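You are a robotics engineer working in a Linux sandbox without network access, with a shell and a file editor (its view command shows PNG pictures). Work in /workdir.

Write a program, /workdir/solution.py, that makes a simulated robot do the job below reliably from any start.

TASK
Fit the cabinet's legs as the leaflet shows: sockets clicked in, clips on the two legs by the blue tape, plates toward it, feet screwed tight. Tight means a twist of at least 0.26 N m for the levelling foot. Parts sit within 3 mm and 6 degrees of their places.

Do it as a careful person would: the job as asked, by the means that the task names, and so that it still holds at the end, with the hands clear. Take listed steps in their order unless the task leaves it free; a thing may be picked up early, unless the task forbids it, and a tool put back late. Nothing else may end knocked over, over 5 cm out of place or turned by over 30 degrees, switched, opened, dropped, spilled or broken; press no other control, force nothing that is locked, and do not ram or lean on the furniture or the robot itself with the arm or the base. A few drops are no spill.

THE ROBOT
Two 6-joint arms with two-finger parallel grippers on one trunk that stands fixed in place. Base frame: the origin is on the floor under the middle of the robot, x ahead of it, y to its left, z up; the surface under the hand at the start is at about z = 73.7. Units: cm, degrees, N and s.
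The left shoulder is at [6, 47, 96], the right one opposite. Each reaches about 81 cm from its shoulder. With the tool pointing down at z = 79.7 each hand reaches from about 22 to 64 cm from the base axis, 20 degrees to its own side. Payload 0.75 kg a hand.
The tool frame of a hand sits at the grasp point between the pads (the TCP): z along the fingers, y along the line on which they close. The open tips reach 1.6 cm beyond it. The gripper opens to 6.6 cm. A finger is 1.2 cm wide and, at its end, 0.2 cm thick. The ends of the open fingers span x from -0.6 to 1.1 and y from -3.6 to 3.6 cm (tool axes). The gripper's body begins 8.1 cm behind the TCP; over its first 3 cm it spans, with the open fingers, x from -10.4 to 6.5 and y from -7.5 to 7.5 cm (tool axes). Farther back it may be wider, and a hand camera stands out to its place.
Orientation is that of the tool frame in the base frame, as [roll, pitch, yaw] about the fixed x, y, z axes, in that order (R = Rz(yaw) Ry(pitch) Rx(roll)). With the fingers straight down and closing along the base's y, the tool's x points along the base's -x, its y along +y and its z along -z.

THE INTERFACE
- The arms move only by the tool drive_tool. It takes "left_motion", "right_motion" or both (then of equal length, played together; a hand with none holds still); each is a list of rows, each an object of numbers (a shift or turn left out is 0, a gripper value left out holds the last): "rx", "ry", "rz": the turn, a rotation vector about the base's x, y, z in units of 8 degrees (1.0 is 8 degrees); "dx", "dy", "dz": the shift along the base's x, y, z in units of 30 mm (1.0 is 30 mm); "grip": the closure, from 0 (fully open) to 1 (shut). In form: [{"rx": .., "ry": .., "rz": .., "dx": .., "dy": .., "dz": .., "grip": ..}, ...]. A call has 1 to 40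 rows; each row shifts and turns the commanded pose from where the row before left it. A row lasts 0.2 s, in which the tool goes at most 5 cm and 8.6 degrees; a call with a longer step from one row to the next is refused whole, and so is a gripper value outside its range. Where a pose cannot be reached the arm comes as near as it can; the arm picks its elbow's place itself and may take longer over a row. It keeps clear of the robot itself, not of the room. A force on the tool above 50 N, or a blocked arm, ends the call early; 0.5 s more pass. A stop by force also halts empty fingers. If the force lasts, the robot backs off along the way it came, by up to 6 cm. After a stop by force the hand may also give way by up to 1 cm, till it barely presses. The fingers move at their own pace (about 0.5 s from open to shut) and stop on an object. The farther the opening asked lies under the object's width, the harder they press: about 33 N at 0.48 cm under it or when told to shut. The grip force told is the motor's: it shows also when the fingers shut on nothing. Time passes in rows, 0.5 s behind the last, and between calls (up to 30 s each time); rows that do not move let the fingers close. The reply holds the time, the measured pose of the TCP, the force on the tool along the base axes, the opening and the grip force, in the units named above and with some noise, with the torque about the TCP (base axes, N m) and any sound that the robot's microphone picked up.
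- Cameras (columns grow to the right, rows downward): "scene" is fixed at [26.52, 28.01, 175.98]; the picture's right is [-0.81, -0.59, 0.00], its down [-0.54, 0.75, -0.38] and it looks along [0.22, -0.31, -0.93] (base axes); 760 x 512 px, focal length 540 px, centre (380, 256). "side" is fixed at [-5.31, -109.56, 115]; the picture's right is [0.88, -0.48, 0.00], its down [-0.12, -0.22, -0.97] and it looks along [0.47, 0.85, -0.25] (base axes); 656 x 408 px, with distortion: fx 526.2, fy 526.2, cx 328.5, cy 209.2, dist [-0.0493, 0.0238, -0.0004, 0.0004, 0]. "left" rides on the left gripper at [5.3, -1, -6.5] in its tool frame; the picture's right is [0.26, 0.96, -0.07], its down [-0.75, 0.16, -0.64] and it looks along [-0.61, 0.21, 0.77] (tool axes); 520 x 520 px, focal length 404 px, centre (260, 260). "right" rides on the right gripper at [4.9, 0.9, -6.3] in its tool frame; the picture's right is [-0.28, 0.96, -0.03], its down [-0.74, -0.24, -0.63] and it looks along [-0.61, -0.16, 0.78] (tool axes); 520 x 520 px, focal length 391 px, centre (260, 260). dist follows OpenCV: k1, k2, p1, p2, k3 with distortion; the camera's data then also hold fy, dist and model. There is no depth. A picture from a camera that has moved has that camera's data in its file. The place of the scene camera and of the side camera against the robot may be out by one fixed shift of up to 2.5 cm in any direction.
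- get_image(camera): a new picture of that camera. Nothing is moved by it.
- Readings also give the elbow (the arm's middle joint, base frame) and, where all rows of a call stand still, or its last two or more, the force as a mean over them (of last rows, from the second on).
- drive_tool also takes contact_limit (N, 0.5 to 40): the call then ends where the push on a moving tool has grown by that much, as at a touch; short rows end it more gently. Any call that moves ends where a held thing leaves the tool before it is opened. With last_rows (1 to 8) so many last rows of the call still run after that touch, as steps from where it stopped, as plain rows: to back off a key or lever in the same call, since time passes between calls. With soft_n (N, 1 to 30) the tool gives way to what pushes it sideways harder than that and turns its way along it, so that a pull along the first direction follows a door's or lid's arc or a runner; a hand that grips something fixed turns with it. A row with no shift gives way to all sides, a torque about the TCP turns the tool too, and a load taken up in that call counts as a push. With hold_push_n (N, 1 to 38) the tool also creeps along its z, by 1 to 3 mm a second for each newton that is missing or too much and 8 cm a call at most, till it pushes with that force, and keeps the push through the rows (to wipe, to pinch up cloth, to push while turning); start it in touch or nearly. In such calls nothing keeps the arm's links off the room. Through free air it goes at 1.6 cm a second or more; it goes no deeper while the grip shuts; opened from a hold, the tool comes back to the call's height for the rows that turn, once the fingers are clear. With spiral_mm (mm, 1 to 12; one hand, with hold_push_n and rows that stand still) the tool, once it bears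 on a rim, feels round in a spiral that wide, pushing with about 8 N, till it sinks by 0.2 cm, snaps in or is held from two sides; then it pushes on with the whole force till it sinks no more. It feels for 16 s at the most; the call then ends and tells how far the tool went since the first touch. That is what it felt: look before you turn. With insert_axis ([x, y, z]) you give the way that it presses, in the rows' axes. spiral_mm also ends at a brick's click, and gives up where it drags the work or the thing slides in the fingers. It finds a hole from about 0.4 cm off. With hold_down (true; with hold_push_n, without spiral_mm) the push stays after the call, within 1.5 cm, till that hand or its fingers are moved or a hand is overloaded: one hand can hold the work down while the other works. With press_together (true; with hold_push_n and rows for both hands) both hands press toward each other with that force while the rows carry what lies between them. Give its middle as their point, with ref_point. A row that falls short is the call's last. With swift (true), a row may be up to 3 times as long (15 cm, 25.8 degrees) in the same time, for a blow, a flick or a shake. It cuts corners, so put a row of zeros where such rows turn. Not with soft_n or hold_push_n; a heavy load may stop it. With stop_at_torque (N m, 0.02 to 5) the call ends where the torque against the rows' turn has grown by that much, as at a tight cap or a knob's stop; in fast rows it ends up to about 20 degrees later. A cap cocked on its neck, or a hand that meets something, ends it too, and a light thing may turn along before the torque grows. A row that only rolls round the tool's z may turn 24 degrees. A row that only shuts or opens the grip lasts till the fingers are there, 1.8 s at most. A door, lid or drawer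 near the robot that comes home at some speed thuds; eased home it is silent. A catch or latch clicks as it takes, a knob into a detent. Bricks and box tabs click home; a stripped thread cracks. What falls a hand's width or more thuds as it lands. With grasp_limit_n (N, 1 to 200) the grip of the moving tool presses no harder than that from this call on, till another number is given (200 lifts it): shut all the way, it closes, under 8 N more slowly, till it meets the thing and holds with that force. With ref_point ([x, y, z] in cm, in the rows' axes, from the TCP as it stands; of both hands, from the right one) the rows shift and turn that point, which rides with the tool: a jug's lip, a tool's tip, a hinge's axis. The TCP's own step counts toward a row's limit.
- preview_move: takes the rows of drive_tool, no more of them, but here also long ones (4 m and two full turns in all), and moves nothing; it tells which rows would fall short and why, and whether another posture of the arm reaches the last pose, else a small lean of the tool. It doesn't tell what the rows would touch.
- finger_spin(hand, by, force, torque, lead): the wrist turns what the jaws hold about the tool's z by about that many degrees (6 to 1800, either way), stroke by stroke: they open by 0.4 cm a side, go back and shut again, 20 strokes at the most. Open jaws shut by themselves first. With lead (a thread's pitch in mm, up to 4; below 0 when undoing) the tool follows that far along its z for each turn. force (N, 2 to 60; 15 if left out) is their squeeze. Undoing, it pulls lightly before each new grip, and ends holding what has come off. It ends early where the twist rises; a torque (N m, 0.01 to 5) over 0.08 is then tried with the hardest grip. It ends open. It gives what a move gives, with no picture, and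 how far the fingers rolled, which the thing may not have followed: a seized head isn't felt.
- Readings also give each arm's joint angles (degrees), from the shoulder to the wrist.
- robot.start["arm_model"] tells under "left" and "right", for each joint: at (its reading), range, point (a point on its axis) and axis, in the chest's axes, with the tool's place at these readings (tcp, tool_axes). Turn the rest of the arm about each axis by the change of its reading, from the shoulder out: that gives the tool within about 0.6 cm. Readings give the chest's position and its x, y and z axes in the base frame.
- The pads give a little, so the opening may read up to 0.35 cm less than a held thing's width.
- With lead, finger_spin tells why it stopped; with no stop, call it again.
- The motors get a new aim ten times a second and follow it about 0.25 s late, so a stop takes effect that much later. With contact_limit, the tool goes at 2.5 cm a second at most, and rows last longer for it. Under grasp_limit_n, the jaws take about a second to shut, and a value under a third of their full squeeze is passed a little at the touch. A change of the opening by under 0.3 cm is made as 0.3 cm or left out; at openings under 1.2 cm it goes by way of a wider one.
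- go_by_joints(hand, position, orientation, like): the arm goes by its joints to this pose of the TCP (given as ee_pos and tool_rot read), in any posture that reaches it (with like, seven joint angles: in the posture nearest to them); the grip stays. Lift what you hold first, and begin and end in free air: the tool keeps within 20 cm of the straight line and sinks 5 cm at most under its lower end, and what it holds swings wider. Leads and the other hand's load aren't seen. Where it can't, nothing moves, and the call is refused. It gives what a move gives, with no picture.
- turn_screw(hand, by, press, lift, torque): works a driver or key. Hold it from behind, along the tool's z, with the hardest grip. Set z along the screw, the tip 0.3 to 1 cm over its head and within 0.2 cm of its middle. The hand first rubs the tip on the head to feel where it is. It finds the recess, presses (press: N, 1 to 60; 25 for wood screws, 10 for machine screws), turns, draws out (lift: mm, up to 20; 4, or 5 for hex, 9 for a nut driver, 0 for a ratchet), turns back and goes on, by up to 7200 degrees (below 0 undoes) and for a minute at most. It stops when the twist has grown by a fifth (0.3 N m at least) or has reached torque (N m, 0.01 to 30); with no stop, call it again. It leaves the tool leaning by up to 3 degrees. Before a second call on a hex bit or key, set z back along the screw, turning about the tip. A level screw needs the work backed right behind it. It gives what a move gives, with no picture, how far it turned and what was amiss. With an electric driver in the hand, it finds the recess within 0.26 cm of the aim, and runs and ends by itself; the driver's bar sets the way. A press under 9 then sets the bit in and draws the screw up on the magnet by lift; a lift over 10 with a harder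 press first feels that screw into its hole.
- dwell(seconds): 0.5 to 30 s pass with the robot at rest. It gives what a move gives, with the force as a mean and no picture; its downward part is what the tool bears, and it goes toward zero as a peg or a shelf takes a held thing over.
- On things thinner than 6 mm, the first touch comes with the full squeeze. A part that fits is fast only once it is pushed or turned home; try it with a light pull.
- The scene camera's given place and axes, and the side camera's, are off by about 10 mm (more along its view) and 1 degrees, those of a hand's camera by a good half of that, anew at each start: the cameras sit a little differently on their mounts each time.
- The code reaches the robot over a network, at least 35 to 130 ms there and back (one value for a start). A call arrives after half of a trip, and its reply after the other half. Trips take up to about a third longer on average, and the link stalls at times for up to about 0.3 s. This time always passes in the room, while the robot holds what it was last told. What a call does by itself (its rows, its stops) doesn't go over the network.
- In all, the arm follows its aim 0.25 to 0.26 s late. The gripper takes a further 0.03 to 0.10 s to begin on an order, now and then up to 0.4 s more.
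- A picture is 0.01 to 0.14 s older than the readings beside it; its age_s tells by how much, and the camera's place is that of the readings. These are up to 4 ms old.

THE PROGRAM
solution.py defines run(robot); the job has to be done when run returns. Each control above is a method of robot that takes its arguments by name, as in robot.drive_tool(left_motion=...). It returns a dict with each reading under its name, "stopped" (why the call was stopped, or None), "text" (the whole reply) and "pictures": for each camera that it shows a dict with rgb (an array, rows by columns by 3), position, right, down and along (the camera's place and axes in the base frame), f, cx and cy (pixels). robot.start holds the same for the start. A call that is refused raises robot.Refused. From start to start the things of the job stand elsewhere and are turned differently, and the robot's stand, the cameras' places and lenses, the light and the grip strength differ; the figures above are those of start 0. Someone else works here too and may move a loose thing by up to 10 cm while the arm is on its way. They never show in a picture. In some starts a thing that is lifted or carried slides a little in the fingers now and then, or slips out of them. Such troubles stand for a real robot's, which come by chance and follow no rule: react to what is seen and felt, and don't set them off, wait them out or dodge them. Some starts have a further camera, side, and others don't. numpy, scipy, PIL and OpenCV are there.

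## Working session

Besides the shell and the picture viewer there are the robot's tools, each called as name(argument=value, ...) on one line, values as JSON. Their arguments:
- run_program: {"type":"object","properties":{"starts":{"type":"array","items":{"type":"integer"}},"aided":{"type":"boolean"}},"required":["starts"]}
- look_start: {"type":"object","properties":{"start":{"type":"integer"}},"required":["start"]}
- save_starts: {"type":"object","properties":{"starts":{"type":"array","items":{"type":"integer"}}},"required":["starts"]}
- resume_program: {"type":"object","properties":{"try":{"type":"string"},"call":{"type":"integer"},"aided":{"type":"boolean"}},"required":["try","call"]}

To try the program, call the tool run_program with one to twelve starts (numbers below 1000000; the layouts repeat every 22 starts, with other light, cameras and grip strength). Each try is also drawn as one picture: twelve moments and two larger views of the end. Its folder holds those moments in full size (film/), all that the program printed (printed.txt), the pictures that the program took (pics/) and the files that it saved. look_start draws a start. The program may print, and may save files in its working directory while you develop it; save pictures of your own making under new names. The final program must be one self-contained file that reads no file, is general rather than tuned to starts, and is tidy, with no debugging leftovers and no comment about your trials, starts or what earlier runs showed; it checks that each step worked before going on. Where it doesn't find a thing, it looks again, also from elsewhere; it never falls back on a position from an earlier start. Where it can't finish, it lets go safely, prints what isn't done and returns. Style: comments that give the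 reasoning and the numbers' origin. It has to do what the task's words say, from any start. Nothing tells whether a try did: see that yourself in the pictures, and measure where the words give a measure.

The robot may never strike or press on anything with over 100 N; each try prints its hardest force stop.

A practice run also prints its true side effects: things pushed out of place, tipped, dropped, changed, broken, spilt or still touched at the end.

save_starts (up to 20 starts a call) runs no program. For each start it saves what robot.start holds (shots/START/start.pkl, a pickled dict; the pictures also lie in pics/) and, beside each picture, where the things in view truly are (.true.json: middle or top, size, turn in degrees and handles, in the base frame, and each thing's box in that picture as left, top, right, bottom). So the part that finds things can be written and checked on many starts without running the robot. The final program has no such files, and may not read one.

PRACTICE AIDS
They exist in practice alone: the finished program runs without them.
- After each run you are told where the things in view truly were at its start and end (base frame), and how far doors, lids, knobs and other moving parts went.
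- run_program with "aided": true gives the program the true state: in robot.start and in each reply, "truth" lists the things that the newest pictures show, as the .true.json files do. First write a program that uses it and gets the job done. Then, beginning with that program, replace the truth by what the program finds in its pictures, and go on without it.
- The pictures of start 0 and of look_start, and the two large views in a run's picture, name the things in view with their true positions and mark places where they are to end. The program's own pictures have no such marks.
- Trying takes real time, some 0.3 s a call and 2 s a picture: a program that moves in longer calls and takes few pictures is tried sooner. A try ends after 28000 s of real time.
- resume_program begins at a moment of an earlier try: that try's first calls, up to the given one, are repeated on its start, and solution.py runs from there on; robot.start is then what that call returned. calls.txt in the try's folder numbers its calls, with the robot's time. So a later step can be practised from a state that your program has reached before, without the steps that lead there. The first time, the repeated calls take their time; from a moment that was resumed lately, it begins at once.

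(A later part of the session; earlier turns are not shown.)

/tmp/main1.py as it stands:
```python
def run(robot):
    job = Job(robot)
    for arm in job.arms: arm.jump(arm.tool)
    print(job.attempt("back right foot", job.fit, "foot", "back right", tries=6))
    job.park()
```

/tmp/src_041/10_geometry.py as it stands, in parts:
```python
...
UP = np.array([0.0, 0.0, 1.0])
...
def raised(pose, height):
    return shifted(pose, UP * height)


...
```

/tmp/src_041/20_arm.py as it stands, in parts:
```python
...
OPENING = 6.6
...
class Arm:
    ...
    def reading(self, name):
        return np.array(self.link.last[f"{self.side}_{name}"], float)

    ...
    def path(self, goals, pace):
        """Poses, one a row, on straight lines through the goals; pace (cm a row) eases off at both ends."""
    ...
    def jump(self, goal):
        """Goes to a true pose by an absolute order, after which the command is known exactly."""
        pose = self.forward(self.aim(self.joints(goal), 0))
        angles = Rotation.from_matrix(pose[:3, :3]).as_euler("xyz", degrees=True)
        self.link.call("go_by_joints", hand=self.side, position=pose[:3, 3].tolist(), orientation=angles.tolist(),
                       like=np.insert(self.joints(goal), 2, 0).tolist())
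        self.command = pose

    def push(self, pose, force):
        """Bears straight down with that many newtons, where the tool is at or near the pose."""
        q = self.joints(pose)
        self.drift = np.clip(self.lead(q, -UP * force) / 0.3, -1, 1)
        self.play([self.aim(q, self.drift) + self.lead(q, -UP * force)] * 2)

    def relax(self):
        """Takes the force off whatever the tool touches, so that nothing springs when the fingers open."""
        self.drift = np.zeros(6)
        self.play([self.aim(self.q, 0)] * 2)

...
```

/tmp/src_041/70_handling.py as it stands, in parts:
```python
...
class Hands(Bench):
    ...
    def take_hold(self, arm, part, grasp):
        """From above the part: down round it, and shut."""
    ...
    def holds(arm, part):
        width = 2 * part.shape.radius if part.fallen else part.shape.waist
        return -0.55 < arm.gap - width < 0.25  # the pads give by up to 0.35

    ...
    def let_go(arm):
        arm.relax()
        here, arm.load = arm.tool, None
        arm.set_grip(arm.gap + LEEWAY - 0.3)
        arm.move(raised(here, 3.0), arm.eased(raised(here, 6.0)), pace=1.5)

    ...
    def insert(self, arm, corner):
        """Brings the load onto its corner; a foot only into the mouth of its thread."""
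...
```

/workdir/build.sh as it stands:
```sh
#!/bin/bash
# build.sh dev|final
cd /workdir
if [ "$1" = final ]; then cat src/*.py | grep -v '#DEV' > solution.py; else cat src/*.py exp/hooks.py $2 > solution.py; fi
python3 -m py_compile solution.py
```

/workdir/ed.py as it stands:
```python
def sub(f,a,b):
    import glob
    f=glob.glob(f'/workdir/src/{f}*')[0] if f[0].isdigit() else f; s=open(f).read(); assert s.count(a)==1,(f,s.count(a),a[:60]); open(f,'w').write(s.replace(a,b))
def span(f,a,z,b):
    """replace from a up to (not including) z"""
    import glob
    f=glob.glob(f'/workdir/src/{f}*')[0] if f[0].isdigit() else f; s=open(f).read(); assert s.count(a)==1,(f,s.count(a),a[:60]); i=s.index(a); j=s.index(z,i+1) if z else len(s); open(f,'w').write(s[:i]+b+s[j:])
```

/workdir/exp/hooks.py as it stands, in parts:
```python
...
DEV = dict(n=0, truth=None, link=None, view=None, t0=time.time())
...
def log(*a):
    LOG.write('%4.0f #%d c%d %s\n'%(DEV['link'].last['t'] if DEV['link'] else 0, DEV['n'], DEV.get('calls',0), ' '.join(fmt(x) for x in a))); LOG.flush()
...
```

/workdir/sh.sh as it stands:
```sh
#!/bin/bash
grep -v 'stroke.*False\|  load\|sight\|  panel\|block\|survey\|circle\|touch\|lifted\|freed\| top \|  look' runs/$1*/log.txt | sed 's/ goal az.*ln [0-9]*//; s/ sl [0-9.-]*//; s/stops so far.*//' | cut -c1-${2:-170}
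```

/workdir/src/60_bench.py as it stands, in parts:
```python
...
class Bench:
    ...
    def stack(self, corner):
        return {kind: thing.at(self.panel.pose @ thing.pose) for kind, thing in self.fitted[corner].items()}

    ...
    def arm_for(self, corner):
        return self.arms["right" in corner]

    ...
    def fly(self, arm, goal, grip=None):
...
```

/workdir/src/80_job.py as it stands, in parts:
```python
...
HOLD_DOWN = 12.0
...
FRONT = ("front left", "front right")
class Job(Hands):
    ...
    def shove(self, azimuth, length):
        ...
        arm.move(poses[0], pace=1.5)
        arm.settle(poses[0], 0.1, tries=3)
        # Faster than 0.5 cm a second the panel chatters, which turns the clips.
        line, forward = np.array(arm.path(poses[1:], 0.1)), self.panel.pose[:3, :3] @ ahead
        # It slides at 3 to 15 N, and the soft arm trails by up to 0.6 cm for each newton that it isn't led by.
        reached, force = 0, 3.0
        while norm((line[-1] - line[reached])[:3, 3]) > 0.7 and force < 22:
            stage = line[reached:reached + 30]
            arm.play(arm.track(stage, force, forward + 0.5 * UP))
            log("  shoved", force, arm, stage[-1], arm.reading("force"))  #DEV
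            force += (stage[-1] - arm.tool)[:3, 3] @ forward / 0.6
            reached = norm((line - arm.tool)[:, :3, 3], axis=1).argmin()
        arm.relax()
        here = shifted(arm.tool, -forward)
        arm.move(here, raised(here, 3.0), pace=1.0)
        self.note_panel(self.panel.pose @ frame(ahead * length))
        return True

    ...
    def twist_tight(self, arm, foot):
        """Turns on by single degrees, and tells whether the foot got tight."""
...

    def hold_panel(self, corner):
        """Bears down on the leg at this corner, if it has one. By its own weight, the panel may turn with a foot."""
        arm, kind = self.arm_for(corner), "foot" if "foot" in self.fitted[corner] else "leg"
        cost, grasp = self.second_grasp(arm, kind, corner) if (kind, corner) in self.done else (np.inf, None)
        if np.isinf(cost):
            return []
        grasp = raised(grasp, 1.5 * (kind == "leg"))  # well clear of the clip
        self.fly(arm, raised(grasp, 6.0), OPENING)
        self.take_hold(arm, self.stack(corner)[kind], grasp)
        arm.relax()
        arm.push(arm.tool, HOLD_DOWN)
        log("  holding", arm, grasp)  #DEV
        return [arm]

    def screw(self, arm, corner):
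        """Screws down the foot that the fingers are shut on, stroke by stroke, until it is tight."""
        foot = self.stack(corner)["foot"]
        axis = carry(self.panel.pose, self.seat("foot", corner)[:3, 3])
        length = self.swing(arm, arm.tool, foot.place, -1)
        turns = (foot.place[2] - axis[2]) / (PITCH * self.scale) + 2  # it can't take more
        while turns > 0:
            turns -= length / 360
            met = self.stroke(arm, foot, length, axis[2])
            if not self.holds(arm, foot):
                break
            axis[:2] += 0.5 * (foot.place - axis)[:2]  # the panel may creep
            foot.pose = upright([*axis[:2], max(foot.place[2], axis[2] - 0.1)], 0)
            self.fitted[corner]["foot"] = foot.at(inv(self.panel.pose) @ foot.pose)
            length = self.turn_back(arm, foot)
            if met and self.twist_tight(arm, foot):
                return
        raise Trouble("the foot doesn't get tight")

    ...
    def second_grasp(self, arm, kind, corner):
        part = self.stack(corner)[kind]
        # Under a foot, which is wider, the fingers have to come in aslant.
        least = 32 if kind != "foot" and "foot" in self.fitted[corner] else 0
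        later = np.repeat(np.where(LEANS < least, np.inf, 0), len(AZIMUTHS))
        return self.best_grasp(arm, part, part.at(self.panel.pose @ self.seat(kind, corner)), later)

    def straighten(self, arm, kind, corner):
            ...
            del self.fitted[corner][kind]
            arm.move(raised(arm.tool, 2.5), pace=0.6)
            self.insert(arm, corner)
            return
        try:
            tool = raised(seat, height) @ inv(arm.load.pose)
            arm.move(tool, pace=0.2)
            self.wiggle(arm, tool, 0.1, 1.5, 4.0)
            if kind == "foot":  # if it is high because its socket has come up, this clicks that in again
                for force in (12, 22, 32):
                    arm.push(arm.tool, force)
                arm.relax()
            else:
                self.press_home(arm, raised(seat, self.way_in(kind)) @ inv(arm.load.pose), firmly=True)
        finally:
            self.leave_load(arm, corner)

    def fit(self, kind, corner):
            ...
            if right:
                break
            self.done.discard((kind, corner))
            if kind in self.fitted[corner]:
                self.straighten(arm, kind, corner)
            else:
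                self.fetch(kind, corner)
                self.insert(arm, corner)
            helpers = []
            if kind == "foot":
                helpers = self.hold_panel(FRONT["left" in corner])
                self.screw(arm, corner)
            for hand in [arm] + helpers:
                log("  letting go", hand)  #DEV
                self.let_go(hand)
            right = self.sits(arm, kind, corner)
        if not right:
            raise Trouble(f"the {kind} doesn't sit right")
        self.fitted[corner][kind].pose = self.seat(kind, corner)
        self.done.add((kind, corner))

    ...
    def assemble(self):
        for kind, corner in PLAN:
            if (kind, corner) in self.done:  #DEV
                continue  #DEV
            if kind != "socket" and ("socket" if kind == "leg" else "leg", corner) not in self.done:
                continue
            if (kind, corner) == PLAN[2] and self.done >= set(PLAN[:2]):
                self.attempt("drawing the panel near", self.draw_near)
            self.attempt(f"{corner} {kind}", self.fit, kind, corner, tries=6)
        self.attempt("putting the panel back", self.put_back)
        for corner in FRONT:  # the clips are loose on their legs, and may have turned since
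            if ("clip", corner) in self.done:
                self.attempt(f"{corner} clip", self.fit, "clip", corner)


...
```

```bash
cd /workdir; ./sh.sh 044
```

```text
1430 #0 c3 == putting the panel back 0
1433 #1 c5   shove 90 11.00 left (-10, -10)
1447 #2 c10   shoved 3.00 l[22.64 4.89 75.73] az -1 ln 12 Fz 12 Tz 0.75 gap 6.61 off[-2.53 0.12 0.03] [-23.30 21.50 12.00]
1453 #2 c11   shoved 7.22 l[23.98 4.48 76.08] az -0 ln 12 Fz 9 Tz 0.47 gap 6.61 off[-1.59 -0.28 0.38] [-23.40 11.90 8.60]
1460 #2 c12   shoved 9.87 l[26.07 4.41 76.30] az 0 ln 11 Fz 7 Tz 0.41 gap 6.59 off[-0.79 -0.34 0.59] [-25.00 8.80 7.00]
1466 #2 c13   shoved 11.18 l[28.90 4.66 76.52] az 0 ln 11 Fz 9 Tz 0.07 gap 6.55 off[-0.05 -0.06 0.81] [-27.00 15.50 9.30]
1473 #2 c14   shoved 11.27 l[31.30 4.43 76.89] az 1 ln 11 Fz 10 Tz 0.42 gap 6.59 off[-0.44 -0.26 1.18] [-29.50 15.40 10.50]
1480 #2 c15   shoved 12.00 l[33.94 4.37 77.09] az 1 ln 11 Fz 8 Tz 0.30 gap 6.59 off[-0.16 -0.30 1.37] [-21.50 1.40 8.10]
```

```bash
cd /workdir && cat > /tmp/e.py <<'E'
import sys; sys.path.insert(0,'/workdir')
from ed import *
sub('80','forward + 0.5 * UP))','forward))')
sub('80',', arm.reading("force"))  #DEV',')  #DEV')
sub('80','self.put_back)','self.put_back, tries=6)')
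span('80','    def hold_panel(self, corner):','    def screw(self, arm, corner):','''    def hold_panel(self, corner):
        """Bears down on the leg at this corner, if it has one. By its own weight, the panel may turn with a foot."""
        arm, kind = self.arm_for(corner), "foot" if "foot" in self.fitted[corner] else "leg"
        arm.jump(arm.tool)  # a stop of the other arm takes back this one's command, too
        if (kind, corner) not in self.done:
            return
        part, (cost, grasp) = self.stack(corner)[kind], self.second_grasp(arm, kind, corner)
        if np.isfinite(cost) and not self.holds(arm, part):
            grasp = raised(grasp, 1.5 * (kind == "leg"))  # well clear of the clip
            self.fly(arm, raised(grasp, 6.0), OPENING)
            self.take_hold(arm, part, grasp)
            arm.relax()
        if self.holds(arm, part):
            arm.push(arm.tool, HOLD_DOWN)
        log("  holding", arm)  #DEV

''')
sub('80','''        foot = self.stack(corner)["foot"]
        axis =''','''        foot, opposite = self.stack(corner)["foot"], FRONT["left" in corner]
        self.hold_panel(opposite)
        axis =''')
sub('80','''            if met and self.twist_tight(arm, foot):
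                return
''','''            if met:
                self.hold_panel(opposite)
                if self.twist_tight(arm, foot):
                    log("  letting go", self.arm_for(opposite))  #DEV
                    self.let_go(self.arm_for(opposite))
                    return
''')
sub('80','''            helpers = []
            if kind == "foot":
                helpers = self.hold_panel(FRONT["left" in corner])
                self.screw(arm, corner)
            for hand in [arm] + helpers:
                log("  letting go", hand)  #DEV
                self.let_go(hand)
''','''            if kind == "foot":
                self.screw(arm, corner)
            self.let_go(arm)
''')
E
python3 /tmp/e.py; cp /tmp/main1.py /tmp/main3.py; python3 mkresume.py 041_start441 497 /tmp/main1.py
```

```text
(no output)
```

resume_program(try="041_start441", call=497)

```text
start 441: the program ran to its end; ended at 1000 s after 143 calls; force stops 0; side effects: lg floor hangs over the edge; picture: runs/045_start441/film.png
truly, at the start (base frame, cm): cabinet floor panel middle [53.5, -4.0, 74.0], turned -122.0 degrees; cabinet leg middle [43.3, -31.7, 77.9], turned 87.0 degrees; kick board clip middle [43.9, 37.4, 74.0], turned -76.0 degrees; cabinet leg middle [50.9, -32.1, 77.9], turned 0.0 degrees; kick board clip middle [43.9, 23.7, 74.0], turned -144.0 degrees; cabinet leg middle [58.6, -32.5, 77.9], turned 87.0 degrees; cabinet leg middle [66.3, -32.9, 77.9], turned 87.0 degrees; leg socket middle [62.3, 39.4, 75.6], turned -126.0 degrees; levelling foot middle [42.8, -39.3, 75.1], turned -41.0 degrees; leg socket middle [57.4, 32.7, 75.6], turned -126.0 degrees; levelling foot middle [50.5, -39.7, 75.1], turned -113.0 degrees; leg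 socket middle [69.0, 34.5, 75.6], turned -126.0 degrees; levelling foot middle [58.2, -40.1, 75.1], turned -56.0 degrees; leg socket middle [64.1, 27.8, 75.6], turned -126.0 degrees; levelling foot middle [65.8, -40.5, 75.1], turned 76.0 degrees; leg block middle [54.5, -36.2, 74.2], turned -93.0 degrees
truly, at the end (base frame, cm): cabinet floor panel middle [40.1, 0.7, 74.0], turned -99.0 degrees; cabinet leg middle [46.3, -13.1, 80.0], turned 79.0 degrees; kick board clip middle [33.5, 14.4, 78.2], turned -99.0 degrees; cabinet leg middle [33.9, 14.3, 80.0], turned -8.0 degrees; kick board clip middle [29.4, -10.4, 78.2], turned -98.0 degrees; cabinet leg middle [29.9, -10.4, 80.0], turned 171.0 degrees; cabinet leg middle [50.3, 11.7, 80.0], turned 170.0 degrees; leg socket middle [50.4, 11.7, 75.6], turned -99.0 degrees; levelling foot middle [42.7, -39.4, 75.1], turned -41.0 degrees; leg socket middle [33.9, 14.4, 75.6], turned -99.0 degrees; levelling foot middle [46.3, -13.0, 84.2], turned 83.0 degrees; leg socket middle [29.8, -10.3, 75.6], turned -99.0 degrees; levelling foot middle [58.1, -40.1, 75.1], turned -55.0 degrees; leg socket middle [46.3, -13.1, 75.6], turned -99.0 degrees; levelling foot middle [65.7, -40.5, 75.1], turned 76.0 degrees; leg block middle [54.4, -36.2, 74.2], turned -93.0 degrees
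True
```

```bash
cd /workdir; ./sh.sh 045
```

```text
 740 #0 c5 == back right foot 0
 749 #1 c13   round r[49.66 -39.91 77.28] az 10 ln 0 Fz -2 Tz 0.01 gap 6.61 off[0.00 0.10 -0.05]
 777 #2 c29   round l[33.16 14.12 82.95] az -50 ln 8 Fz -3 Tz -0.03 gap 5.01 off[-0.03 -0.06 -0.02]
 780 #2 c32   holding l[33.15 14.10 82.94] az -50 ln 8 Fz 17 Tz -0.08 gap 2.83
 906 #2 c66   stroke 55.36 [45.72 -13.15 -0.13] r[45.75 -13.18 86.10] az 141 ln 0 Fz 2 Tz -0.08 gap 4.26 True
 913 #2 c72   holding l[33.34 14.22 82.87] az -49 ln 8 Fz 16 Tz 0.04 gap 2.80
 941 #2 c108   twists [0.11 0.10 0.11 0.13 0.10 0.15 0.14 0.12 0.16 0.12 0.10 0.15 0.15 0.11 0.13 0.11 0.12 0.11 0.10 0.12 0.16 0.17 0.20 0.13 0.12 0.17 0.09 0.09 0.15 0.
 959 #2 c111   stroke 130.70 [45.63 -13.38 -0.24] r[45.61 -13.31 85.91] az 34 ln 0 Fz 2 Tz 0.04 gap 4.26 True
 968 #2 c117   holding l[33.35 14.19 82.86] az -49 ln 8 Fz 14 Tz -0.08 gap 2.80
 979 #2 c132   twists [0.15 0.18 0.12 0.20 0.27 0.33 0.31 0.32 0.32 0.33 0.32 0.36 0.41 0.56 0.71] r[45.62 -13.22 85.85] az -177 ln 0 Fz 7 Tz 0.71 gap 4.26 off[-0.04 -0.0
 981 #2 c133   letting go l[33.36 14.19 82.85] az -49 ln 8 Fz 16 Tz -0.07 gap 2.80
 997 #3 c142   seat sup 0.95/176 [0.01 -0.06 0.11 -0.10 -0.42 12.89] foot[45.50 -13.30 84.35] y-87 t0.3
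 997 #3 c142 PRINT True
```

```bash
cd /workdir
./build.sh dev
```

```text
(no output)
```

run_program(starts=[462,463,464,465,466,467,468,469,470,471,472,473])

```text
start 462: the program ran to its end; ended at 1804 s after 1021 calls; force stops 0; side effects: none; picture: runs/046_start462/film.png
truly, at the start (base frame, cm): cabinet floor panel middle [55.0, 3.6, 74.5], turned -70.0 degrees; cabinet leg middle [34.9, -31.0, 78.4], turned 87.0 degrees; kick board clip middle [44.6, 37.3, 74.5], turned -89.0 degrees; cabinet leg middle [42.6, -31.3, 78.4], turned 88.0 degrees; kick board clip middle [46.3, 27.2, 74.5], turned -111.0 degrees; cabinet leg middle [50.3, -31.5, 78.4], turned 88.0 degrees; cabinet leg middle [58.0, -31.8, 78.4], turned 88.0 degrees; leg socket middle [60.4, 39.2, 76.1], turned -77.0 degrees; levelling foot middle [34.6, -38.6, 75.6], turned -67.0 degrees; leg socket middle [62.3, 31.1, 76.1], turned -77.0 degrees; levelling foot middle [42.3, -38.9, 75.6], turned -47.0 degrees; leg socket middle [68.5, 41.1, 76.1], turned -77.0 degrees; levelling foot middle [50.0, -39.1, 75.6], turned -81.0 degrees; leg socket middle [70.4, 33.0, 76.1], turned -77.0 degrees; levelling foot middle [57.7, -39.4, 75.6], turned 53.0 degrees; leg block middle [46.3, -35.3, 74.7], turned -92.0 degrees
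truly, at the end (base frame, cm): cabinet floor panel middle [54.3, 0.4, 74.5], turned -94.0 degrees; cabinet leg middle [61.7, -12.7, 80.5], turned 86.0 degrees; kick board clip middle [46.4, 13.6, 78.7], turned -95.0 degrees; cabinet leg middle [45.0, -11.5, 80.5], turned 86.0 degrees; kick board clip middle [44.6, -11.4, 78.7], turned -96.0 degrees; cabinet leg middle [46.8, 13.5, 80.5], turned 86.0 degrees; cabinet leg middle [63.4, 12.3, 80.5], turned 176.0 degrees; leg socket middle [46.8, 13.5, 76.1], turned -94.0 degrees; levelling foot middle [63.4, 12.3, 84.8], turned 137.0 degrees; leg socket middle [63.5, 12.3, 76.1], turned -94.0 degrees; levelling foot middle [46.8, 13.5, 84.8], turned 144.0 degrees; leg socket middle [61.7, -12.7, 76.1], turned -94.0 degrees; levelling foot middle [61.7, -12.7, 84.8], turned 91.0 degrees; leg socket middle [45.0, -11.5, 76.1], turned -94.0 degrees; levelling foot middle [45.0, -11.5, 84.8], turned -127.0 degrees; leg block middle [46.2, -35.2, 74.7], turned -92.0 degrees
All legs are fitted.

start 463: the program ran to its end; ended at 1713 s after 973 calls; force stops 0; side effects: none; picture: runs/046_start463/film.png
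truly, at the start (base frame, cm): cabinet floor panel middle [53.5, -4.0, 74.0], turned -122.0 degrees; cabinet leg middle [43.3, -31.7, 77.9], turned 87.0 degrees; kick board clip middle [43.9, 37.4, 74.0], turned -76.0 degrees; cabinet leg middle [50.9, -32.1, 77.9], turned 1.0 degrees; kick board clip middle [43.9, 23.7, 74.0], turned -144.0 degrees; cabinet leg middle [58.6, -32.5, 77.9], turned 87.0 degrees; cabinet leg middle [66.3, -32.9, 77.9], turned 87.0 degrees; leg socket middle [62.3, 39.4, 75.6], turned -126.0 degrees; levelling foot middle [42.8, -39.3, 75.1], turned -41.0 degrees; leg socket middle [57.4, 32.7, 75.6], turned -126.0 degrees; levelling foot middle [50.5, -39.7, 75.1], turned -113.0 degrees; leg socket middle [69.0, 34.5, 75.6], turned -126.0 degrees; levelling foot middle [58.2, -40.1, 75.1], turned -56.0 degrees; leg socket middle [64.1, 27.8, 75.6], turned -126.0 degrees; levelling foot middle [65.8, -40.5, 75.1], turned 76.0 degrees; leg block middle [54.5, -36.2, 74.2], turned -93.0 degrees
truly, at the end (base frame, cm): cabinet floor panel middle [52.6, -1.6, 74.0], turned -97.0 degrees; cabinet leg middle [59.3, -15.0, 80.0], turned 83.0 degrees; kick board clip middle [45.6, 12.0, 78.2], turned -97.0 degrees; cabinet leg middle [42.7, -13.0, 80.0], turned -7.0 degrees; kick board clip middle [42.3, -12.9, 78.2], turned -97.0 degrees; cabinet leg middle [46.0, 11.9, 80.0], turned 173.0 degrees; cabinet leg middle [62.5, 9.8, 80.0], turned 173.0 degrees; leg socket middle [62.5, 9.8, 75.6], turned -97.0 degrees; levelling foot middle [46.0, 11.9, 84.2], turned -175.0 degrees; leg socket middle [46.0, 11.9, 75.6], turned -97.0 degrees; levelling foot middle [59.3, -15.0, 84.2], turned 86.0 degrees; leg socket middle [42.8, -12.9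, 75.6], turned -97.0 degrees; levelling foot middle [42.7, -13.0, 84.2], turned 169.0 degrees; leg socket middle [59.3, -15.1, 75.6], turned -97.0 degrees; levelling foot middle [62.5, 9.8, 84.2], turned -55.0 degrees; leg block middle [54.4, -36.2, 74.2], turned -93.0 degrees
All legs are fitted.

start 464: the program ran to its end; ended at 1658 s after 889 calls; force stops 0; side effects: none; picture: runs/046_start464/film.png
truly, at the start (base frame, cm): cabinet floor panel middle [53.3, -0.2, 74.8], turned -112.0 degrees; cabinet leg middle [31.6, -32.4, 79.0], turned -2.0 degrees; kick board clip middle [44.7, 34.8, 74.8], turned -66.0 degrees; cabinet leg middle [40.0, -32.3, 79.0], turned 91.0 degrees; kick board clip middle [38.6, 24.9, 74.8], turned -137.0 degrees; cabinet leg middle [48.4, -32.3, 79.0], turned -87.0 degrees; cabinet leg middle [56.7, -32.2, 79.0], turned 5.0 degrees; leg socket middle [57.2, 40.4, 76.4], turned -101.0 degrees; levelling foot middle [31.7, -40.7, 76.0], turned -37.0 degrees; leg socket middle [55.0, 31.6, 76.4], turned 76.0 degrees; levelling foot middle [40.1, -40.6, 76.0], turned 43.0 degrees; leg socket middle [66.0, 38.2, 76.4], turned 76.0 degrees; levelling foot middle [48.4, -40.5, 76.0], turned -151.0 degrees; leg socket middle [63.8, 29.4, 76.4], turned 76.0 degrees; levelling foot middle [56.8, -40.5, 76.0], turned -168.0 degrees; leg block middle [44.2, -36.5, 75.0], turned -89.0 degrees
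truly, at the end (base frame, cm): cabinet floor panel middle [53.0, -1.5, 74.8], turned -88.0 degrees; cabinet leg middle [62.4, -14.8, 81.3], turned 2.0 degrees; kick board clip middle [43.7, -15.3, 79.3], turned -87.0 degrees; cabinet leg middle [44.2, -15.3, 81.3], turned 92.0 degrees; kick board clip middle [43.0, 11.9, 79.3], turned -91.0 degrees; cabinet leg middle [43.5, 11.9, 81.3], turned -88.0 degrees; cabinet leg middle [61.6, 12.4, 81.3], turned 91.0 degrees; leg socket middle [61.7, 12.4, 76.4], turned -88.0 degrees; levelling foot middle [61.6, 12.4, 85.9], turned 72.0 degrees; leg socket middle [43.5, 11.9, 76.4], turned 92.0 degrees; levelling foot middle [43.5, 11.9, 85.9], turned 146.0 degrees; leg socket middle [44.2, -15.4, 76.4], turned 92.0 degrees; levelling foot middle [44.2, -15.3, 85.9], turned -57.0 degrees; leg socket middle [62.4, -14.9, 76.4], turned 92.0 degrees; levelling foot middle [62.4, -14.8, 85.9], turned -86.0 degrees; leg block middle [43.9, -36.6, 75.0], turned -89.0 degrees
All legs are fitted.

start 465: the program ran to its end; ended at 1773 s after 965 calls; force stops 0; side effects: none; picture: runs/046_start465/film.png
truly, at the start (base frame, cm): cabinet floor panel middle [53.7, 11.2, 75.7], turned -83.0 degrees; cabinet leg middle [42.7, -16.8, 79.5], turned 74.0 degrees; kick board clip middle [42.5, 54.6, 75.7], turned -74.0 degrees; cabinet leg middle [50.0, -19.0, 79.5], turned -18.0 degrees; kick board clip middle [42.2, 38.9, 75.7], turned -156.0 degrees; cabinet leg middle [57.4, -21.1, 79.5], turned -111.0 degrees; cabinet leg middle [64.8, -23.2, 79.5], turned -110.0 degrees; leg socket middle [55.1, 47.7, 77.2], turned -66.0 degrees; levelling foot middle [40.6, -24.1, 76.8], turned -145.0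 degrees; leg socket middle [58.4, 40.1, 77.2], turned -66.0 degrees; levelling foot middle [47.9, -26.2, 76.8], turned -30.0 degrees; leg socket middle [62.7, 51.0, 77.2], turned -66.0 degrees; levelling foot middle [55.3, -28.4, 76.8], turned -93.0 degrees; leg socket middle [66.0, 43.4, 77.2], turned -66.0 degrees; levelling foot middle [62.6, -30.5, 76.8], turned -152.0 degrees; leg block middle [52.6, -23.8, 75.9], turned -106.0 degrees
truly, at the end (base frame, cm): cabinet floor panel middle [52.8, 8.1, 75.7], turned -102.0 degrees; cabinet leg middle [58.4, -5.8, 81.6], turned 78.0 degrees; kick board clip middle [46.7, 22.0, 79.8], turned -101.0 degrees; cabinet leg middle [42.1, -2.4, 81.6], turned -12.0 degrees; kick board clip middle [41.6, -2.3, 79.8], turned -103.0 degrees; cabinet leg middle [47.2, 22.0, 81.6], turned -102.0 degrees; cabinet leg middle [63.5, 18.6, 81.6], turned -12.0 degrees; leg socket middle [63.5, 18.6, 77.2], turned -102.0 degrees; levelling foot middle [42.1, -2.4, 85.9], turned -34.0 degrees; leg socket middle [47.2, 22.0, 77.2], turned -102.0 degrees; levelling foot middle [63.5, 18.6, 85.9], turned 64.0 degrees; leg socket middle [58.4, -5.9, 77.2], turned -102.0 degrees; levelling foot middle [47.2, 22.0, 85.9], turned 18.0 degrees; leg socket middle [42.1, -2.5, 77.2], turned -102.0 degrees; levelling foot middle [58.4, -5.8, 85.9], turned -34.0 degrees; socket block middle [60.3, 45.5, 75.7], turned -66.0 degrees
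All legs are fitted.

start 466: the program ran to its end; ended at 1652 s after 936 calls; force stops 0; side effects: none; picture: runs/046_start466/film.png
truly, at the start (base frame, cm): cabinet floor panel middle [55.0, 1.0, 74.5], turned -94.0 degrees; cabinet leg middle [39.4, -27.6, 78.8], turned 178.0 degrees; kick board clip middle [44.3, 40.4, 74.5], turned -95.0 degrees; cabinet leg middle [48.0, -27.5, 78.8], turned -88.0 degrees; kick board clip middle [49.0, 28.1, 74.5], turned -91.0 degrees; cabinet leg middle [56.6, -27.5, 78.8], turned 90.0 degrees; cabinet leg middle [65.2, -27.4, 78.8], turned 178.0 degrees; leg socket middle [60.3, 38.6, 76.2], turned 84.0 degrees; levelling foot middle [39.5, -36.1, 75.7], turned 54.0 degrees; leg socket middle [59.4, 29.3, 76.2], turned 84.0 degrees; levelling foot middle [48.1, -36.0, 75.7], turned 160.0 degrees; leg socket middle [69.5, 37.6, 76.2], turned 84.0 degrees; levelling foot middle [56.6, -36.0, 75.7], turned -134.0 degrees; leg socket middle [68.6, 28.4, 76.2], turned 84.0 degrees; levelling foot middle [65.2, -35.9, 75.7], turned 154.0 degrees; leg block middle [52.3, -31.9, 74.7], turned -90.0 degrees
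truly, at the end (base frame, cm): cabinet floor panel middle [54.8, 0.7, 74.5], turned -94.0 degrees; cabinet leg middle [62.9, -13.9, 81.2], turned 176.0 degrees; kick board clip middle [46.1, 15.3, 79.1], turned -94.0 degrees; cabinet leg middle [44.4, -12.5, 81.2], turned -94.0 degrees; kick board clip middle [43.9, -12.4, 79.1], turned -93.0 degrees; cabinet leg middle [46.5, 15.3, 81.2], turned 86.0 degrees; cabinet leg middle [65.1, 13.9, 81.2], turned 176.0 degrees; leg socket middle [65.1, 13.9, 76.2], turned 86.0 degrees; levelling foot middle [44.4, -12.5, 85.9], turned 96.0 degrees; leg socket middle [46.6, 15.4, 76.2], turned 86.0 degrees; levelling foot middle [46.5, 15.3, 85.9], turned -136.0 degrees; leg socket middle [63.0, -13.9, 76.2], turned 86.0 degrees; levelling foot middle [62.9, -13.9, 85.9], turned -92.0 degrees; leg socket middle [44.4, -12.5, 76.2], turned 86.0 degrees; levelling foot middle [65.1, 13.9, 85.9], turned -129.0 degrees; leg block middle [52.3, -31.9, 74.7], turned -90.0 degrees
All legs are fitted.

start 467: the program ran to its end; ended at 1794 s after 1017 calls; force stops 0; side effects: none; picture: runs/046_start467/film.png
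truly, at the start (base frame, cm): cabinet floor panel middle [53.0, 11.2, 74.0], turned -110.0 degrees; cabinet leg middle [37.6, -22.7, 78.1], turned -81.0 degrees; kick board clip middle [41.3, 50.2, 74.0], turned -63.0 degrees; cabinet leg middle [45.6, -21.6, 78.1], turned 98.0 degrees; kick board clip middle [39.6, 36.9, 74.0], turned -133.0 degrees; cabinet leg middle [53.7, -20.5, 78.1], turned -169.0 degrees; cabinet leg middle [61.7, -19.3, 78.1], turned 4.0 degrees; leg socket middle [51.5, 48.8, 75.6], turned -97.0 degrees; levelling foot middle [38.7, -30.6, 75.2], turned 55.0 degrees; leg socket middle [50.4, 40.1, 75.6], turned -97.0 degrees; levelling foot middle [46.7, -29.5, 75.2], turned 7.0 degrees; leg socket middle [60.2, 47.7, 75.6], turned -97.0 degrees; levelling foot middle [54.7, -28.4, 75.2], turned -145.0 degrees; leg socket middle [59.1, 39.0, 75.6], turned -97.0 degrees; levelling foot middle [62.8, -27.3, 75.2], turned 95.0 degrees; leg block middle [50.2, -25.1, 74.2], turned -82.0 degrees
truly, at the end (base frame, cm): cabinet floor panel middle [52.0, 7.6, 74.0], turned -104.0 degrees; cabinet leg middle [57.4, -7.2, 80.3], turned -104.0 degrees; kick board clip middle [46.0, 22.5, 78.4], turned -103.0 degrees; cabinet leg middle [46.5, 22.4, 80.3], turned 166.0 degrees; kick board clip middle [39.9, -3.0, 78.4], turned -102.0 degrees; cabinet leg middle [40.3, -3.1, 80.3], turned -104.0 degrees; cabinet leg middle [63.6, 18.3, 80.3], turned 76.0 degrees; leg socket middle [40.4, -3.2, 75.6], turned -104.0 degrees; levelling foot middle [46.5, 22.4, 84.8], turned 167.0 degrees; leg socket middle [46.5, 22.5, 75.6], turned -104.0 degrees; levelling foot middle [40.3, -3.1, 84.8], turned 122.0 degrees; leg socket middle [57.4, -7.3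, 75.6], turned -104.0 degrees; levelling foot middle [57.4, -7.2, 84.8], turned -49.0 degrees; leg socket middle [63.6, 18.3, 75.6], turned -104.0 degrees; levelling foot middle [63.6, 18.3, 84.8], turned -148.0 degrees; socket block middle [55.2, 44.0, 74.0], turned -97.0 degrees
All legs are fitted.

start 468: the program ran to its end; ended at 2107 s after 1278 calls; force stops 0; side effects: none; picture: runs/046_start468/film.png
truly, at the start (base frame, cm): cabinet floor panel middle [50.7, 6.6, 74.8], turned -89.0 degrees; cabinet leg middle [38.3, -23.8, 78.8], turned 87.0 degrees; kick board clip middle [38.3, 42.6, 74.8], turned -29.0 degrees; cabinet leg middle [46.3, -24.3, 78.8], turned 1.0 degrees; kick board clip middle [46.9, 37.9, 74.8], turned -101.0 degrees; cabinet leg middle [54.3, -24.8, 78.8], turned -98.0 degrees; cabinet leg middle [62.4, -25.3, 78.8], turned 172.0 degrees; leg socket middle [63.1, 47.8, 76.4], turned -112.0 degrees; levelling foot middle [37.8, -31.7, 75.9], turned 57.0 degrees; leg socket middle [59.8, 39.7, 76.4], turned -112.0 degrees; levelling foot middle [45.8, -32.2, 75.9], turned 96.0 degrees; leg socket middle [71.2, 44.4, 76.4], turned -112.0 degrees; levelling foot middle [53.9, -32.7, 75.9], turned 51.0 degrees; leg socket middle [67.8, 36.4, 76.4], turned -112.0 degrees; levelling foot middle [61.9, -33.2, 75.9], turned -23.0 degrees; leg block middle [50.1, -28.6, 75.0], turned -93.0 degrees
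truly, at the end (base frame, cm): cabinet floor panel middle [50.0, 3.5, 74.8], turned -101.0 degrees; cabinet leg middle [56.1, -10.9, 81.0], turned 79.0 degrees; kick board clip middle [38.5, -7.6, 79.1], turned -100.0 degrees; cabinet leg middle [38.9, -7.7, 81.0], turned -11.0 degrees; kick board clip middle [43.4, 18.1, 79.1], turned -99.0 degrees; cabinet leg middle [43.9, 18.0, 81.0], turned -11.0 degrees; cabinet leg middle [61.0, 14.7, 81.0], turned 169.0 degrees; leg socket middle [61.1, 14.7, 76.4], turned -101.0 degrees; levelling foot middle [43.9, 18.0, 85.5], turned 144.0 degrees; leg socket middle [43.9, 18.0, 76.4], turned -101.0 degrees; levelling foot middle [56.1, -10.9, 85.5], turned 167.0 degrees; leg socket middle [39.0, -7.7, 76.4], turned -101.0 degrees; levelling foot middle [38.9, -7.7, 85.5], turned 137.0 degrees; leg socket middle [56.1, -11.0, 76.4], turned -101.0 degrees; levelling foot middle [61.0, 14.7, 85.5], turned 84.0 degrees
back left socket: the socket can't be brought there as it is held
back right socket: the right hand can't get at the socket
All legs are fitted.

start 469: the program ran to its end; ended at 1779 s after 994 calls; force stops 0; side effects: none; picture: runs/046_start469/film.png
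truly, at the start (base frame, cm): cabinet floor panel middle [58.1, -2.4, 74.6], turned -99.0 degrees; cabinet leg middle [42.8, -27.2, 78.9], turned 65.0 degrees; kick board clip middle [43.4, 36.0, 74.6], turned -99.0 degrees; cabinet leg middle [50.8, -30.8, 78.9], turned 156.0 degrees; kick board clip middle [42.6, 27.7, 74.6], turned -164.0 degrees; cabinet leg middle [58.7, -34.4, 78.9], turned 65.0 degrees; cabinet leg middle [66.7, -38.1, 78.9], turned -29.0 degrees; leg socket middle [60.1, 40.7, 76.3], turned 51.0 degrees; levelling foot middle [39.2, -35.0, 75.8], turned 89.0 degrees; leg socket middle [54.1, 33.3, 76.3], turned 51.0 degrees; levelling foot middle [47.2, -38.7, 75.8], turned -3.0 degrees; leg socket middle [67.5, 34.7, 76.3], turned 51.0 degrees; levelling foot middle [55.1, -42.3, 75.8], turned 53.0 degrees; leg socket middle [61.5, 27.3, 76.3], turned 54.0 degrees; levelling foot middle [63.1, -45.9, 75.8], turned -43.0 degrees; leg block middle [52.9, -36.7, 74.8], turned -115.0 degrees
truly, at the end (base frame, cm): cabinet floor panel middle [58.1, 0.4, 74.6], turned -95.0 degrees; cabinet leg middle [47.5, -13.0, 81.4], turned 85.0 degrees; kick board clip middle [47.1, -12.9, 79.3], turned -97.0 degrees; cabinet leg middle [66.4, -14.5, 81.4], turned 175.0 degrees; kick board clip middle [49.3, 15.3, 79.3], turned -92.0 degrees; cabinet leg middle [49.8, 15.3, 81.4], turned 85.0 degrees; cabinet leg middle [68.7, 13.8, 81.4], turned -5.0 degrees; leg socket middle [68.8, 13.9, 76.3], turned 85.0 degrees; levelling foot middle [66.4, -14.5, 86.2], turned -126.0 degrees; leg socket middle [49.8, 15.4, 76.3], turned 85.0 degrees; levelling foot middle [47.5, -13.0, 86.2], turned 159.0 degrees; leg socket middle [47.5, -13.1, 76.3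], turned 85.0 degrees; levelling foot middle [49.8, 15.3, 86.2], turned -141.0 degrees; leg socket middle [66.5, -14.6, 76.3], turned 85.0 degrees; levelling foot middle [68.7, 13.8, 86.2], turned 144.0 degrees; leg block middle [52.7, -36.6, 74.8], turned -115.0 degrees
All legs are fitted.

start 470: the program ran to its end; ended at 1753 s after 968 calls; force stops 0; side effects: none; picture: runs/046_start470/film.png
truly, at the start (base frame, cm): cabinet floor panel middle [60.3, 5.5, 75.3], turned -86.0 degrees; cabinet leg middle [45.5, -28.9, 79.4], turned 0.0 degrees; kick board clip middle [48.0, 41.1, 75.3], turned -71.0 degrees; cabinet leg middle [53.6, -28.9, 79.4], turned 90.0 degrees; kick board clip middle [42.2, 33.4, 75.3], turned -108.0 degrees; cabinet leg middle [61.7, -28.9, 79.4], turned 90.0 degrees; cabinet leg middle [69.8, -28.9, 79.4], turned 90.0 degrees; leg socket middle [55.8, 43.0, 76.9], turned -86.0 degrees; levelling foot middle [45.5, -37.0, 76.5], turned 132.0 degrees; leg socket middle [56.4, 34.3, 76.9], turned -86.0 degrees; levelling foot middle [53.6, -36.9, 76.5], turned -129.0 degrees; leg socket middle [64.5, 43.7, 76.9], turned -86.0 degrees; levelling foot middle [61.7, -36.9, 76.5], turned 121.0 degrees; leg socket middle [65.2, 34.9, 76.9], turned -86.0 degrees; levelling foot middle [69.8, -36.9, 76.5], turned 124.0 degrees; leg block middle [57.7, -33.0, 75.5], turned -90.0 degrees
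truly, at the end (base frame, cm): cabinet floor panel middle [59.7, 1.8, 75.3], turned -95.0 degrees; cabinet leg middle [67.4, -12.1, 81.6], turned -5.0 degrees; kick board clip middle [49.4, -10.5, 79.7], turned -95.0 degrees; cabinet leg middle [49.8, -10.6, 81.6], turned 85.0 degrees; kick board clip middle [51.6, 15.7, 79.7], turned -98.0 degrees; cabinet leg middle [52.1, 15.7, 81.6], turned 175.0 degrees; cabinet leg middle [69.6, 14.2, 81.6], turned 175.0 degrees; leg socket middle [69.6, 14.2, 76.9], turned -95.0 degrees; levelling foot middle [52.1, 15.7, 86.1], turned -84.0 degrees; leg socket middle [52.1, 15.7, 76.9], turned -95.0 degrees; levelling foot middle [49.8, -10.6, 86.1], turned -4.0 degrees; leg socket middle [67.4, -12.1, 76.9], turned -95.0 degrees; levelling foot middle [67.4, -12.1, 86.1], turned -138.0 degrees; leg socket middle [49.9, -10.6, 76.9], turned -95.0 degrees; levelling foot middle [69.6, 14.2, 86.1], turned -99.0 degrees
All legs are fitted.

start 471: the program ran to its end; ended at 1638 s after 862 calls; force stops 0; side effects: none; picture: runs/046_start471/film.png
truly, at the start (base frame, cm): cabinet floor panel middle [48.9, 3.3, 74.0], turned -87.0 degrees; cabinet leg middle [43.2, -26.6, 78.4], turned 85.0 degrees; kick board clip middle [47.3, 45.7, 74.0], turned -79.0 degrees; cabinet leg middle [51.9, -27.4, 78.4], turned 85.0 degrees; kick board clip middle [40.5, 36.0, 74.0], turned -119.0 degrees; cabinet leg middle [60.7, -28.3, 78.4], turned 80.0 degrees; cabinet leg middle [69.4, -29.1, 78.4], turned 85.0 degrees; leg socket middle [55.6, 42.5, 75.8], turned 93.0 degrees; levelling foot middle [42.4, -35.2, 75.3], turned -101.0 degrees; leg socket middle [56.2, 33.1, 75.8], turned 93.0 degrees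; levelling foot middle [51.1, -36.1, 75.3], turned -150.0 degrees; leg socket middle [65.1, 43.1, 75.8], turned 96.0 degrees; levelling foot middle [59.9, -36.9, 75.3], turned -8.0 degrees; leg socket middle [65.7, 33.7, 75.8], turned 93.0 degrees; levelling foot middle [68.6, -37.7, 75.3], turned -76.0 degrees
truly, at the end (base frame, cm): cabinet floor panel middle [48.2, 0.7, 74.0], turned -90.0 degrees; cabinet leg middle [57.5, -13.6, 80.8], turned 90.0 degrees; kick board clip middle [38.2, 14.9, 78.8], turned -89.0 degrees; cabinet leg middle [38.6, -13.5, 80.8], turned 90.0 degrees; kick board clip middle [38.1, -13.4, 78.8], turned -90.0 degrees; cabinet leg middle [38.8, 14.9, 80.8], turned 90.0 degrees; cabinet leg middle [57.7, 14.8, 80.8], turned 90.0 degrees; leg socket middle [57.8, 14.9, 75.8], turned 90.0 degrees; levelling foot middle [38.8, 14.9, 85.7], turned 101.0 degrees; leg socket middle [38.8, 15.0, 75.8], turned 90.0 degrees; levelling foot middle [38.6, -13.5, 85.7], turned 56.0 degrees; leg socket middle [57.6, -13.7, 75.8], turned 90.0 degrees; levelling foot middle [57.5, -13.6, 85.7], turned -168.0 degrees; leg socket middle [38.6, -13.5, 75.8], turned 90.0 degrees; levelling foot middle [57.7, 14.8, 85.7], turned 154.0 degrees
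All legs are fitted.

start 472: the program ran to its end; ended at 1850 s after 1084 calls; force stops 0; side effects: none; picture: runs/046_start472/film.png
truly, at the start (base frame, cm): cabinet floor panel middle [51.0, 0.2, 74.4], turned -105.0 degrees; cabinet leg middle [35.1, -31.9, 78.7], turned 5.0 degrees; kick board clip middle [48.0, 35.9, 74.4], turned -81.0 degrees; cabinet leg middle [43.7, -31.0, 78.7], turned 96.0 degrees; kick board clip middle [49.7, 28.2, 74.4], turned -114.0 degrees; cabinet leg middle [52.3, -30.1, 78.7], turned -175.0 degrees; cabinet leg middle [61.0, -29.3, 78.7], turned 96.0 degrees; leg socket middle [64.9, 41.4, 76.1], turned 68.0 degrees; levelling foot middle [35.9, -40.4, 75.6], turned 74.0 degrees; leg socket middle [61.3, 32.7, 76.1], turned 68.0 degrees; levelling foot middle [44.6, -39.6, 75.6], turned 69.0 degrees; leg socket middle [73.6, 37.9, 76.1], turned 65.0 degrees; levelling foot middle [53.2, -38.7, 75.6], turned -18.0 degrees; leg socket middle [70.1, 29.2, 76.1], turned 68.0 degrees; levelling foot middle [61.9, -37.8, 75.6], turned -154.0 degrees; leg block middle [48.5, -35.0, 74.6], turned -84.0 degrees
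truly, at the end (base frame, cm): cabinet floor panel middle [50.9, 0.9, 74.4], turned -96.0 degrees; cabinet leg middle [58.7, -14.1, 81.1], turned -6.0 degrees; kick board clip middle [39.5, -12.1, 79.1], turned -96.0 degrees; cabinet leg middle [40.0, -12.2, 81.1], turned 174.0 degrees; kick board clip middle [42.4, 15.9, 79.1], turned -96.0 degrees; cabinet leg middle [42.9, 15.9, 81.1], turned -96.0 degrees; cabinet leg middle [61.6, 14.0, 81.1], turned 174.0 degrees; leg socket middle [61.7, 14.0, 76.1], turned 84.0 degrees; levelling foot middle [61.6, 14.0, 85.9], turned 130.0 degrees; leg socket middle [42.9, 15.9, 76.1], turned 84.0 degrees; levelling foot middle [42.9, 15.9, 85.9], turned 108.0 degrees; leg socket middle [40.0, -12.2, 76.1], turned 84.0 degrees; levelling foot middle [40.0, -12.2, 85.9], turned 23.0 degrees; leg socket middle [58.8, -14.2, 76.1], turned 84.0 degrees; levelling foot middle [58.7, -14.1, 85.9], turned -148.0 degrees; leg block middle [48.4, -34.9, 74.6], turned -84.0 degrees
back left foot: the left arm didn't follow
All legs are fitted.

start 473: the program ran to its end; ended at 1629 s after 912 calls; force stops 0; side effects: none; picture: runs/046_start473/film.png
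truly, at the start (base frame, cm): cabinet floor panel middle [50.8, 7.5, 74.8], turned -103.0 degrees; cabinet leg middle [40.1, -27.2, 79.2], turned 98.0 degrees; kick board clip middle [31.6, 45.1, 74.8], turned -54.0 degrees; cabinet leg middle [48.9, -26.0, 79.2], turned 98.0 degrees; kick board clip middle [35.3, 32.9, 74.8], turned -87.0 degrees; cabinet leg middle [57.7, -24.8, 79.2], turned -172.0 degrees; cabinet leg middle [66.4, -23.5, 79.2], turned 94.0 degrees; leg socket middle [47.6, 49.6, 76.5], turned 77.0 degrees; levelling foot middle [41.4, -35.8, 76.0], turned 48.0 degrees; leg socket middle [45.4, 40.2, 76.5], turned 77.0 degrees; levelling foot middle [50.1, -34.6, 76.0], turned -104.0 degrees; leg socket middle [57.0, 47.3, 76.5], turned 77.0 degrees; levelling foot middle [58.9, -33.4, 76.0], turned 81.0 degrees; leg socket middle [54.7, 38.0, 76.5], turned 77.0 degrees; levelling foot middle [67.6, -32.2, 76.0], turned 1.0 degrees; leg block middle [53.9, -29.8, 75.0], turned -82.0 degrees
truly, at the end (base frame, cm): cabinet floor panel middle [50.6, 3.5, 74.8], turned -86.0 degrees; cabinet leg middle [61.0, -10.2, 81.6], turned 94.0 degrees; kick board clip middle [41.4, -11.4, 79.5], turned -85.0 degrees; cabinet leg middle [41.9, -11.4, 81.6], turned 94.0 degrees; kick board clip middle [39.6, 17.2, 79.5], turned -83.0 degrees; cabinet leg middle [40.1, 17.3, 81.6], turned -86.0 degrees; cabinet leg middle [59.2, 18.5, 81.6], turned 94.0 degrees; leg socket middle [41.9, -11.5, 76.5], turned 94.0 degrees; levelling foot middle [41.9, -11.4, 86.5], turned -134.0 degrees; leg socket middle [59.3, 18.5, 76.5], turned 94.0 degrees; levelling foot middle [40.1, 17.3, 86.5], turned 58.0 degrees; leg socket middle [61.1, -10.3, 76.5], turned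 -86.0 degrees; levelling foot middle [61.0, -10.2, 86.5], turned -111.0 degrees; leg socket middle [40.1, 17.3, 76.5], turned 94.0 degrees; levelling foot middle [59.2, 18.5, 86.5], turned -150.0 degrees; socket block middle [51.1, 43.8, 74.8], turned -103.0 degrees
All legs are fitted.
```

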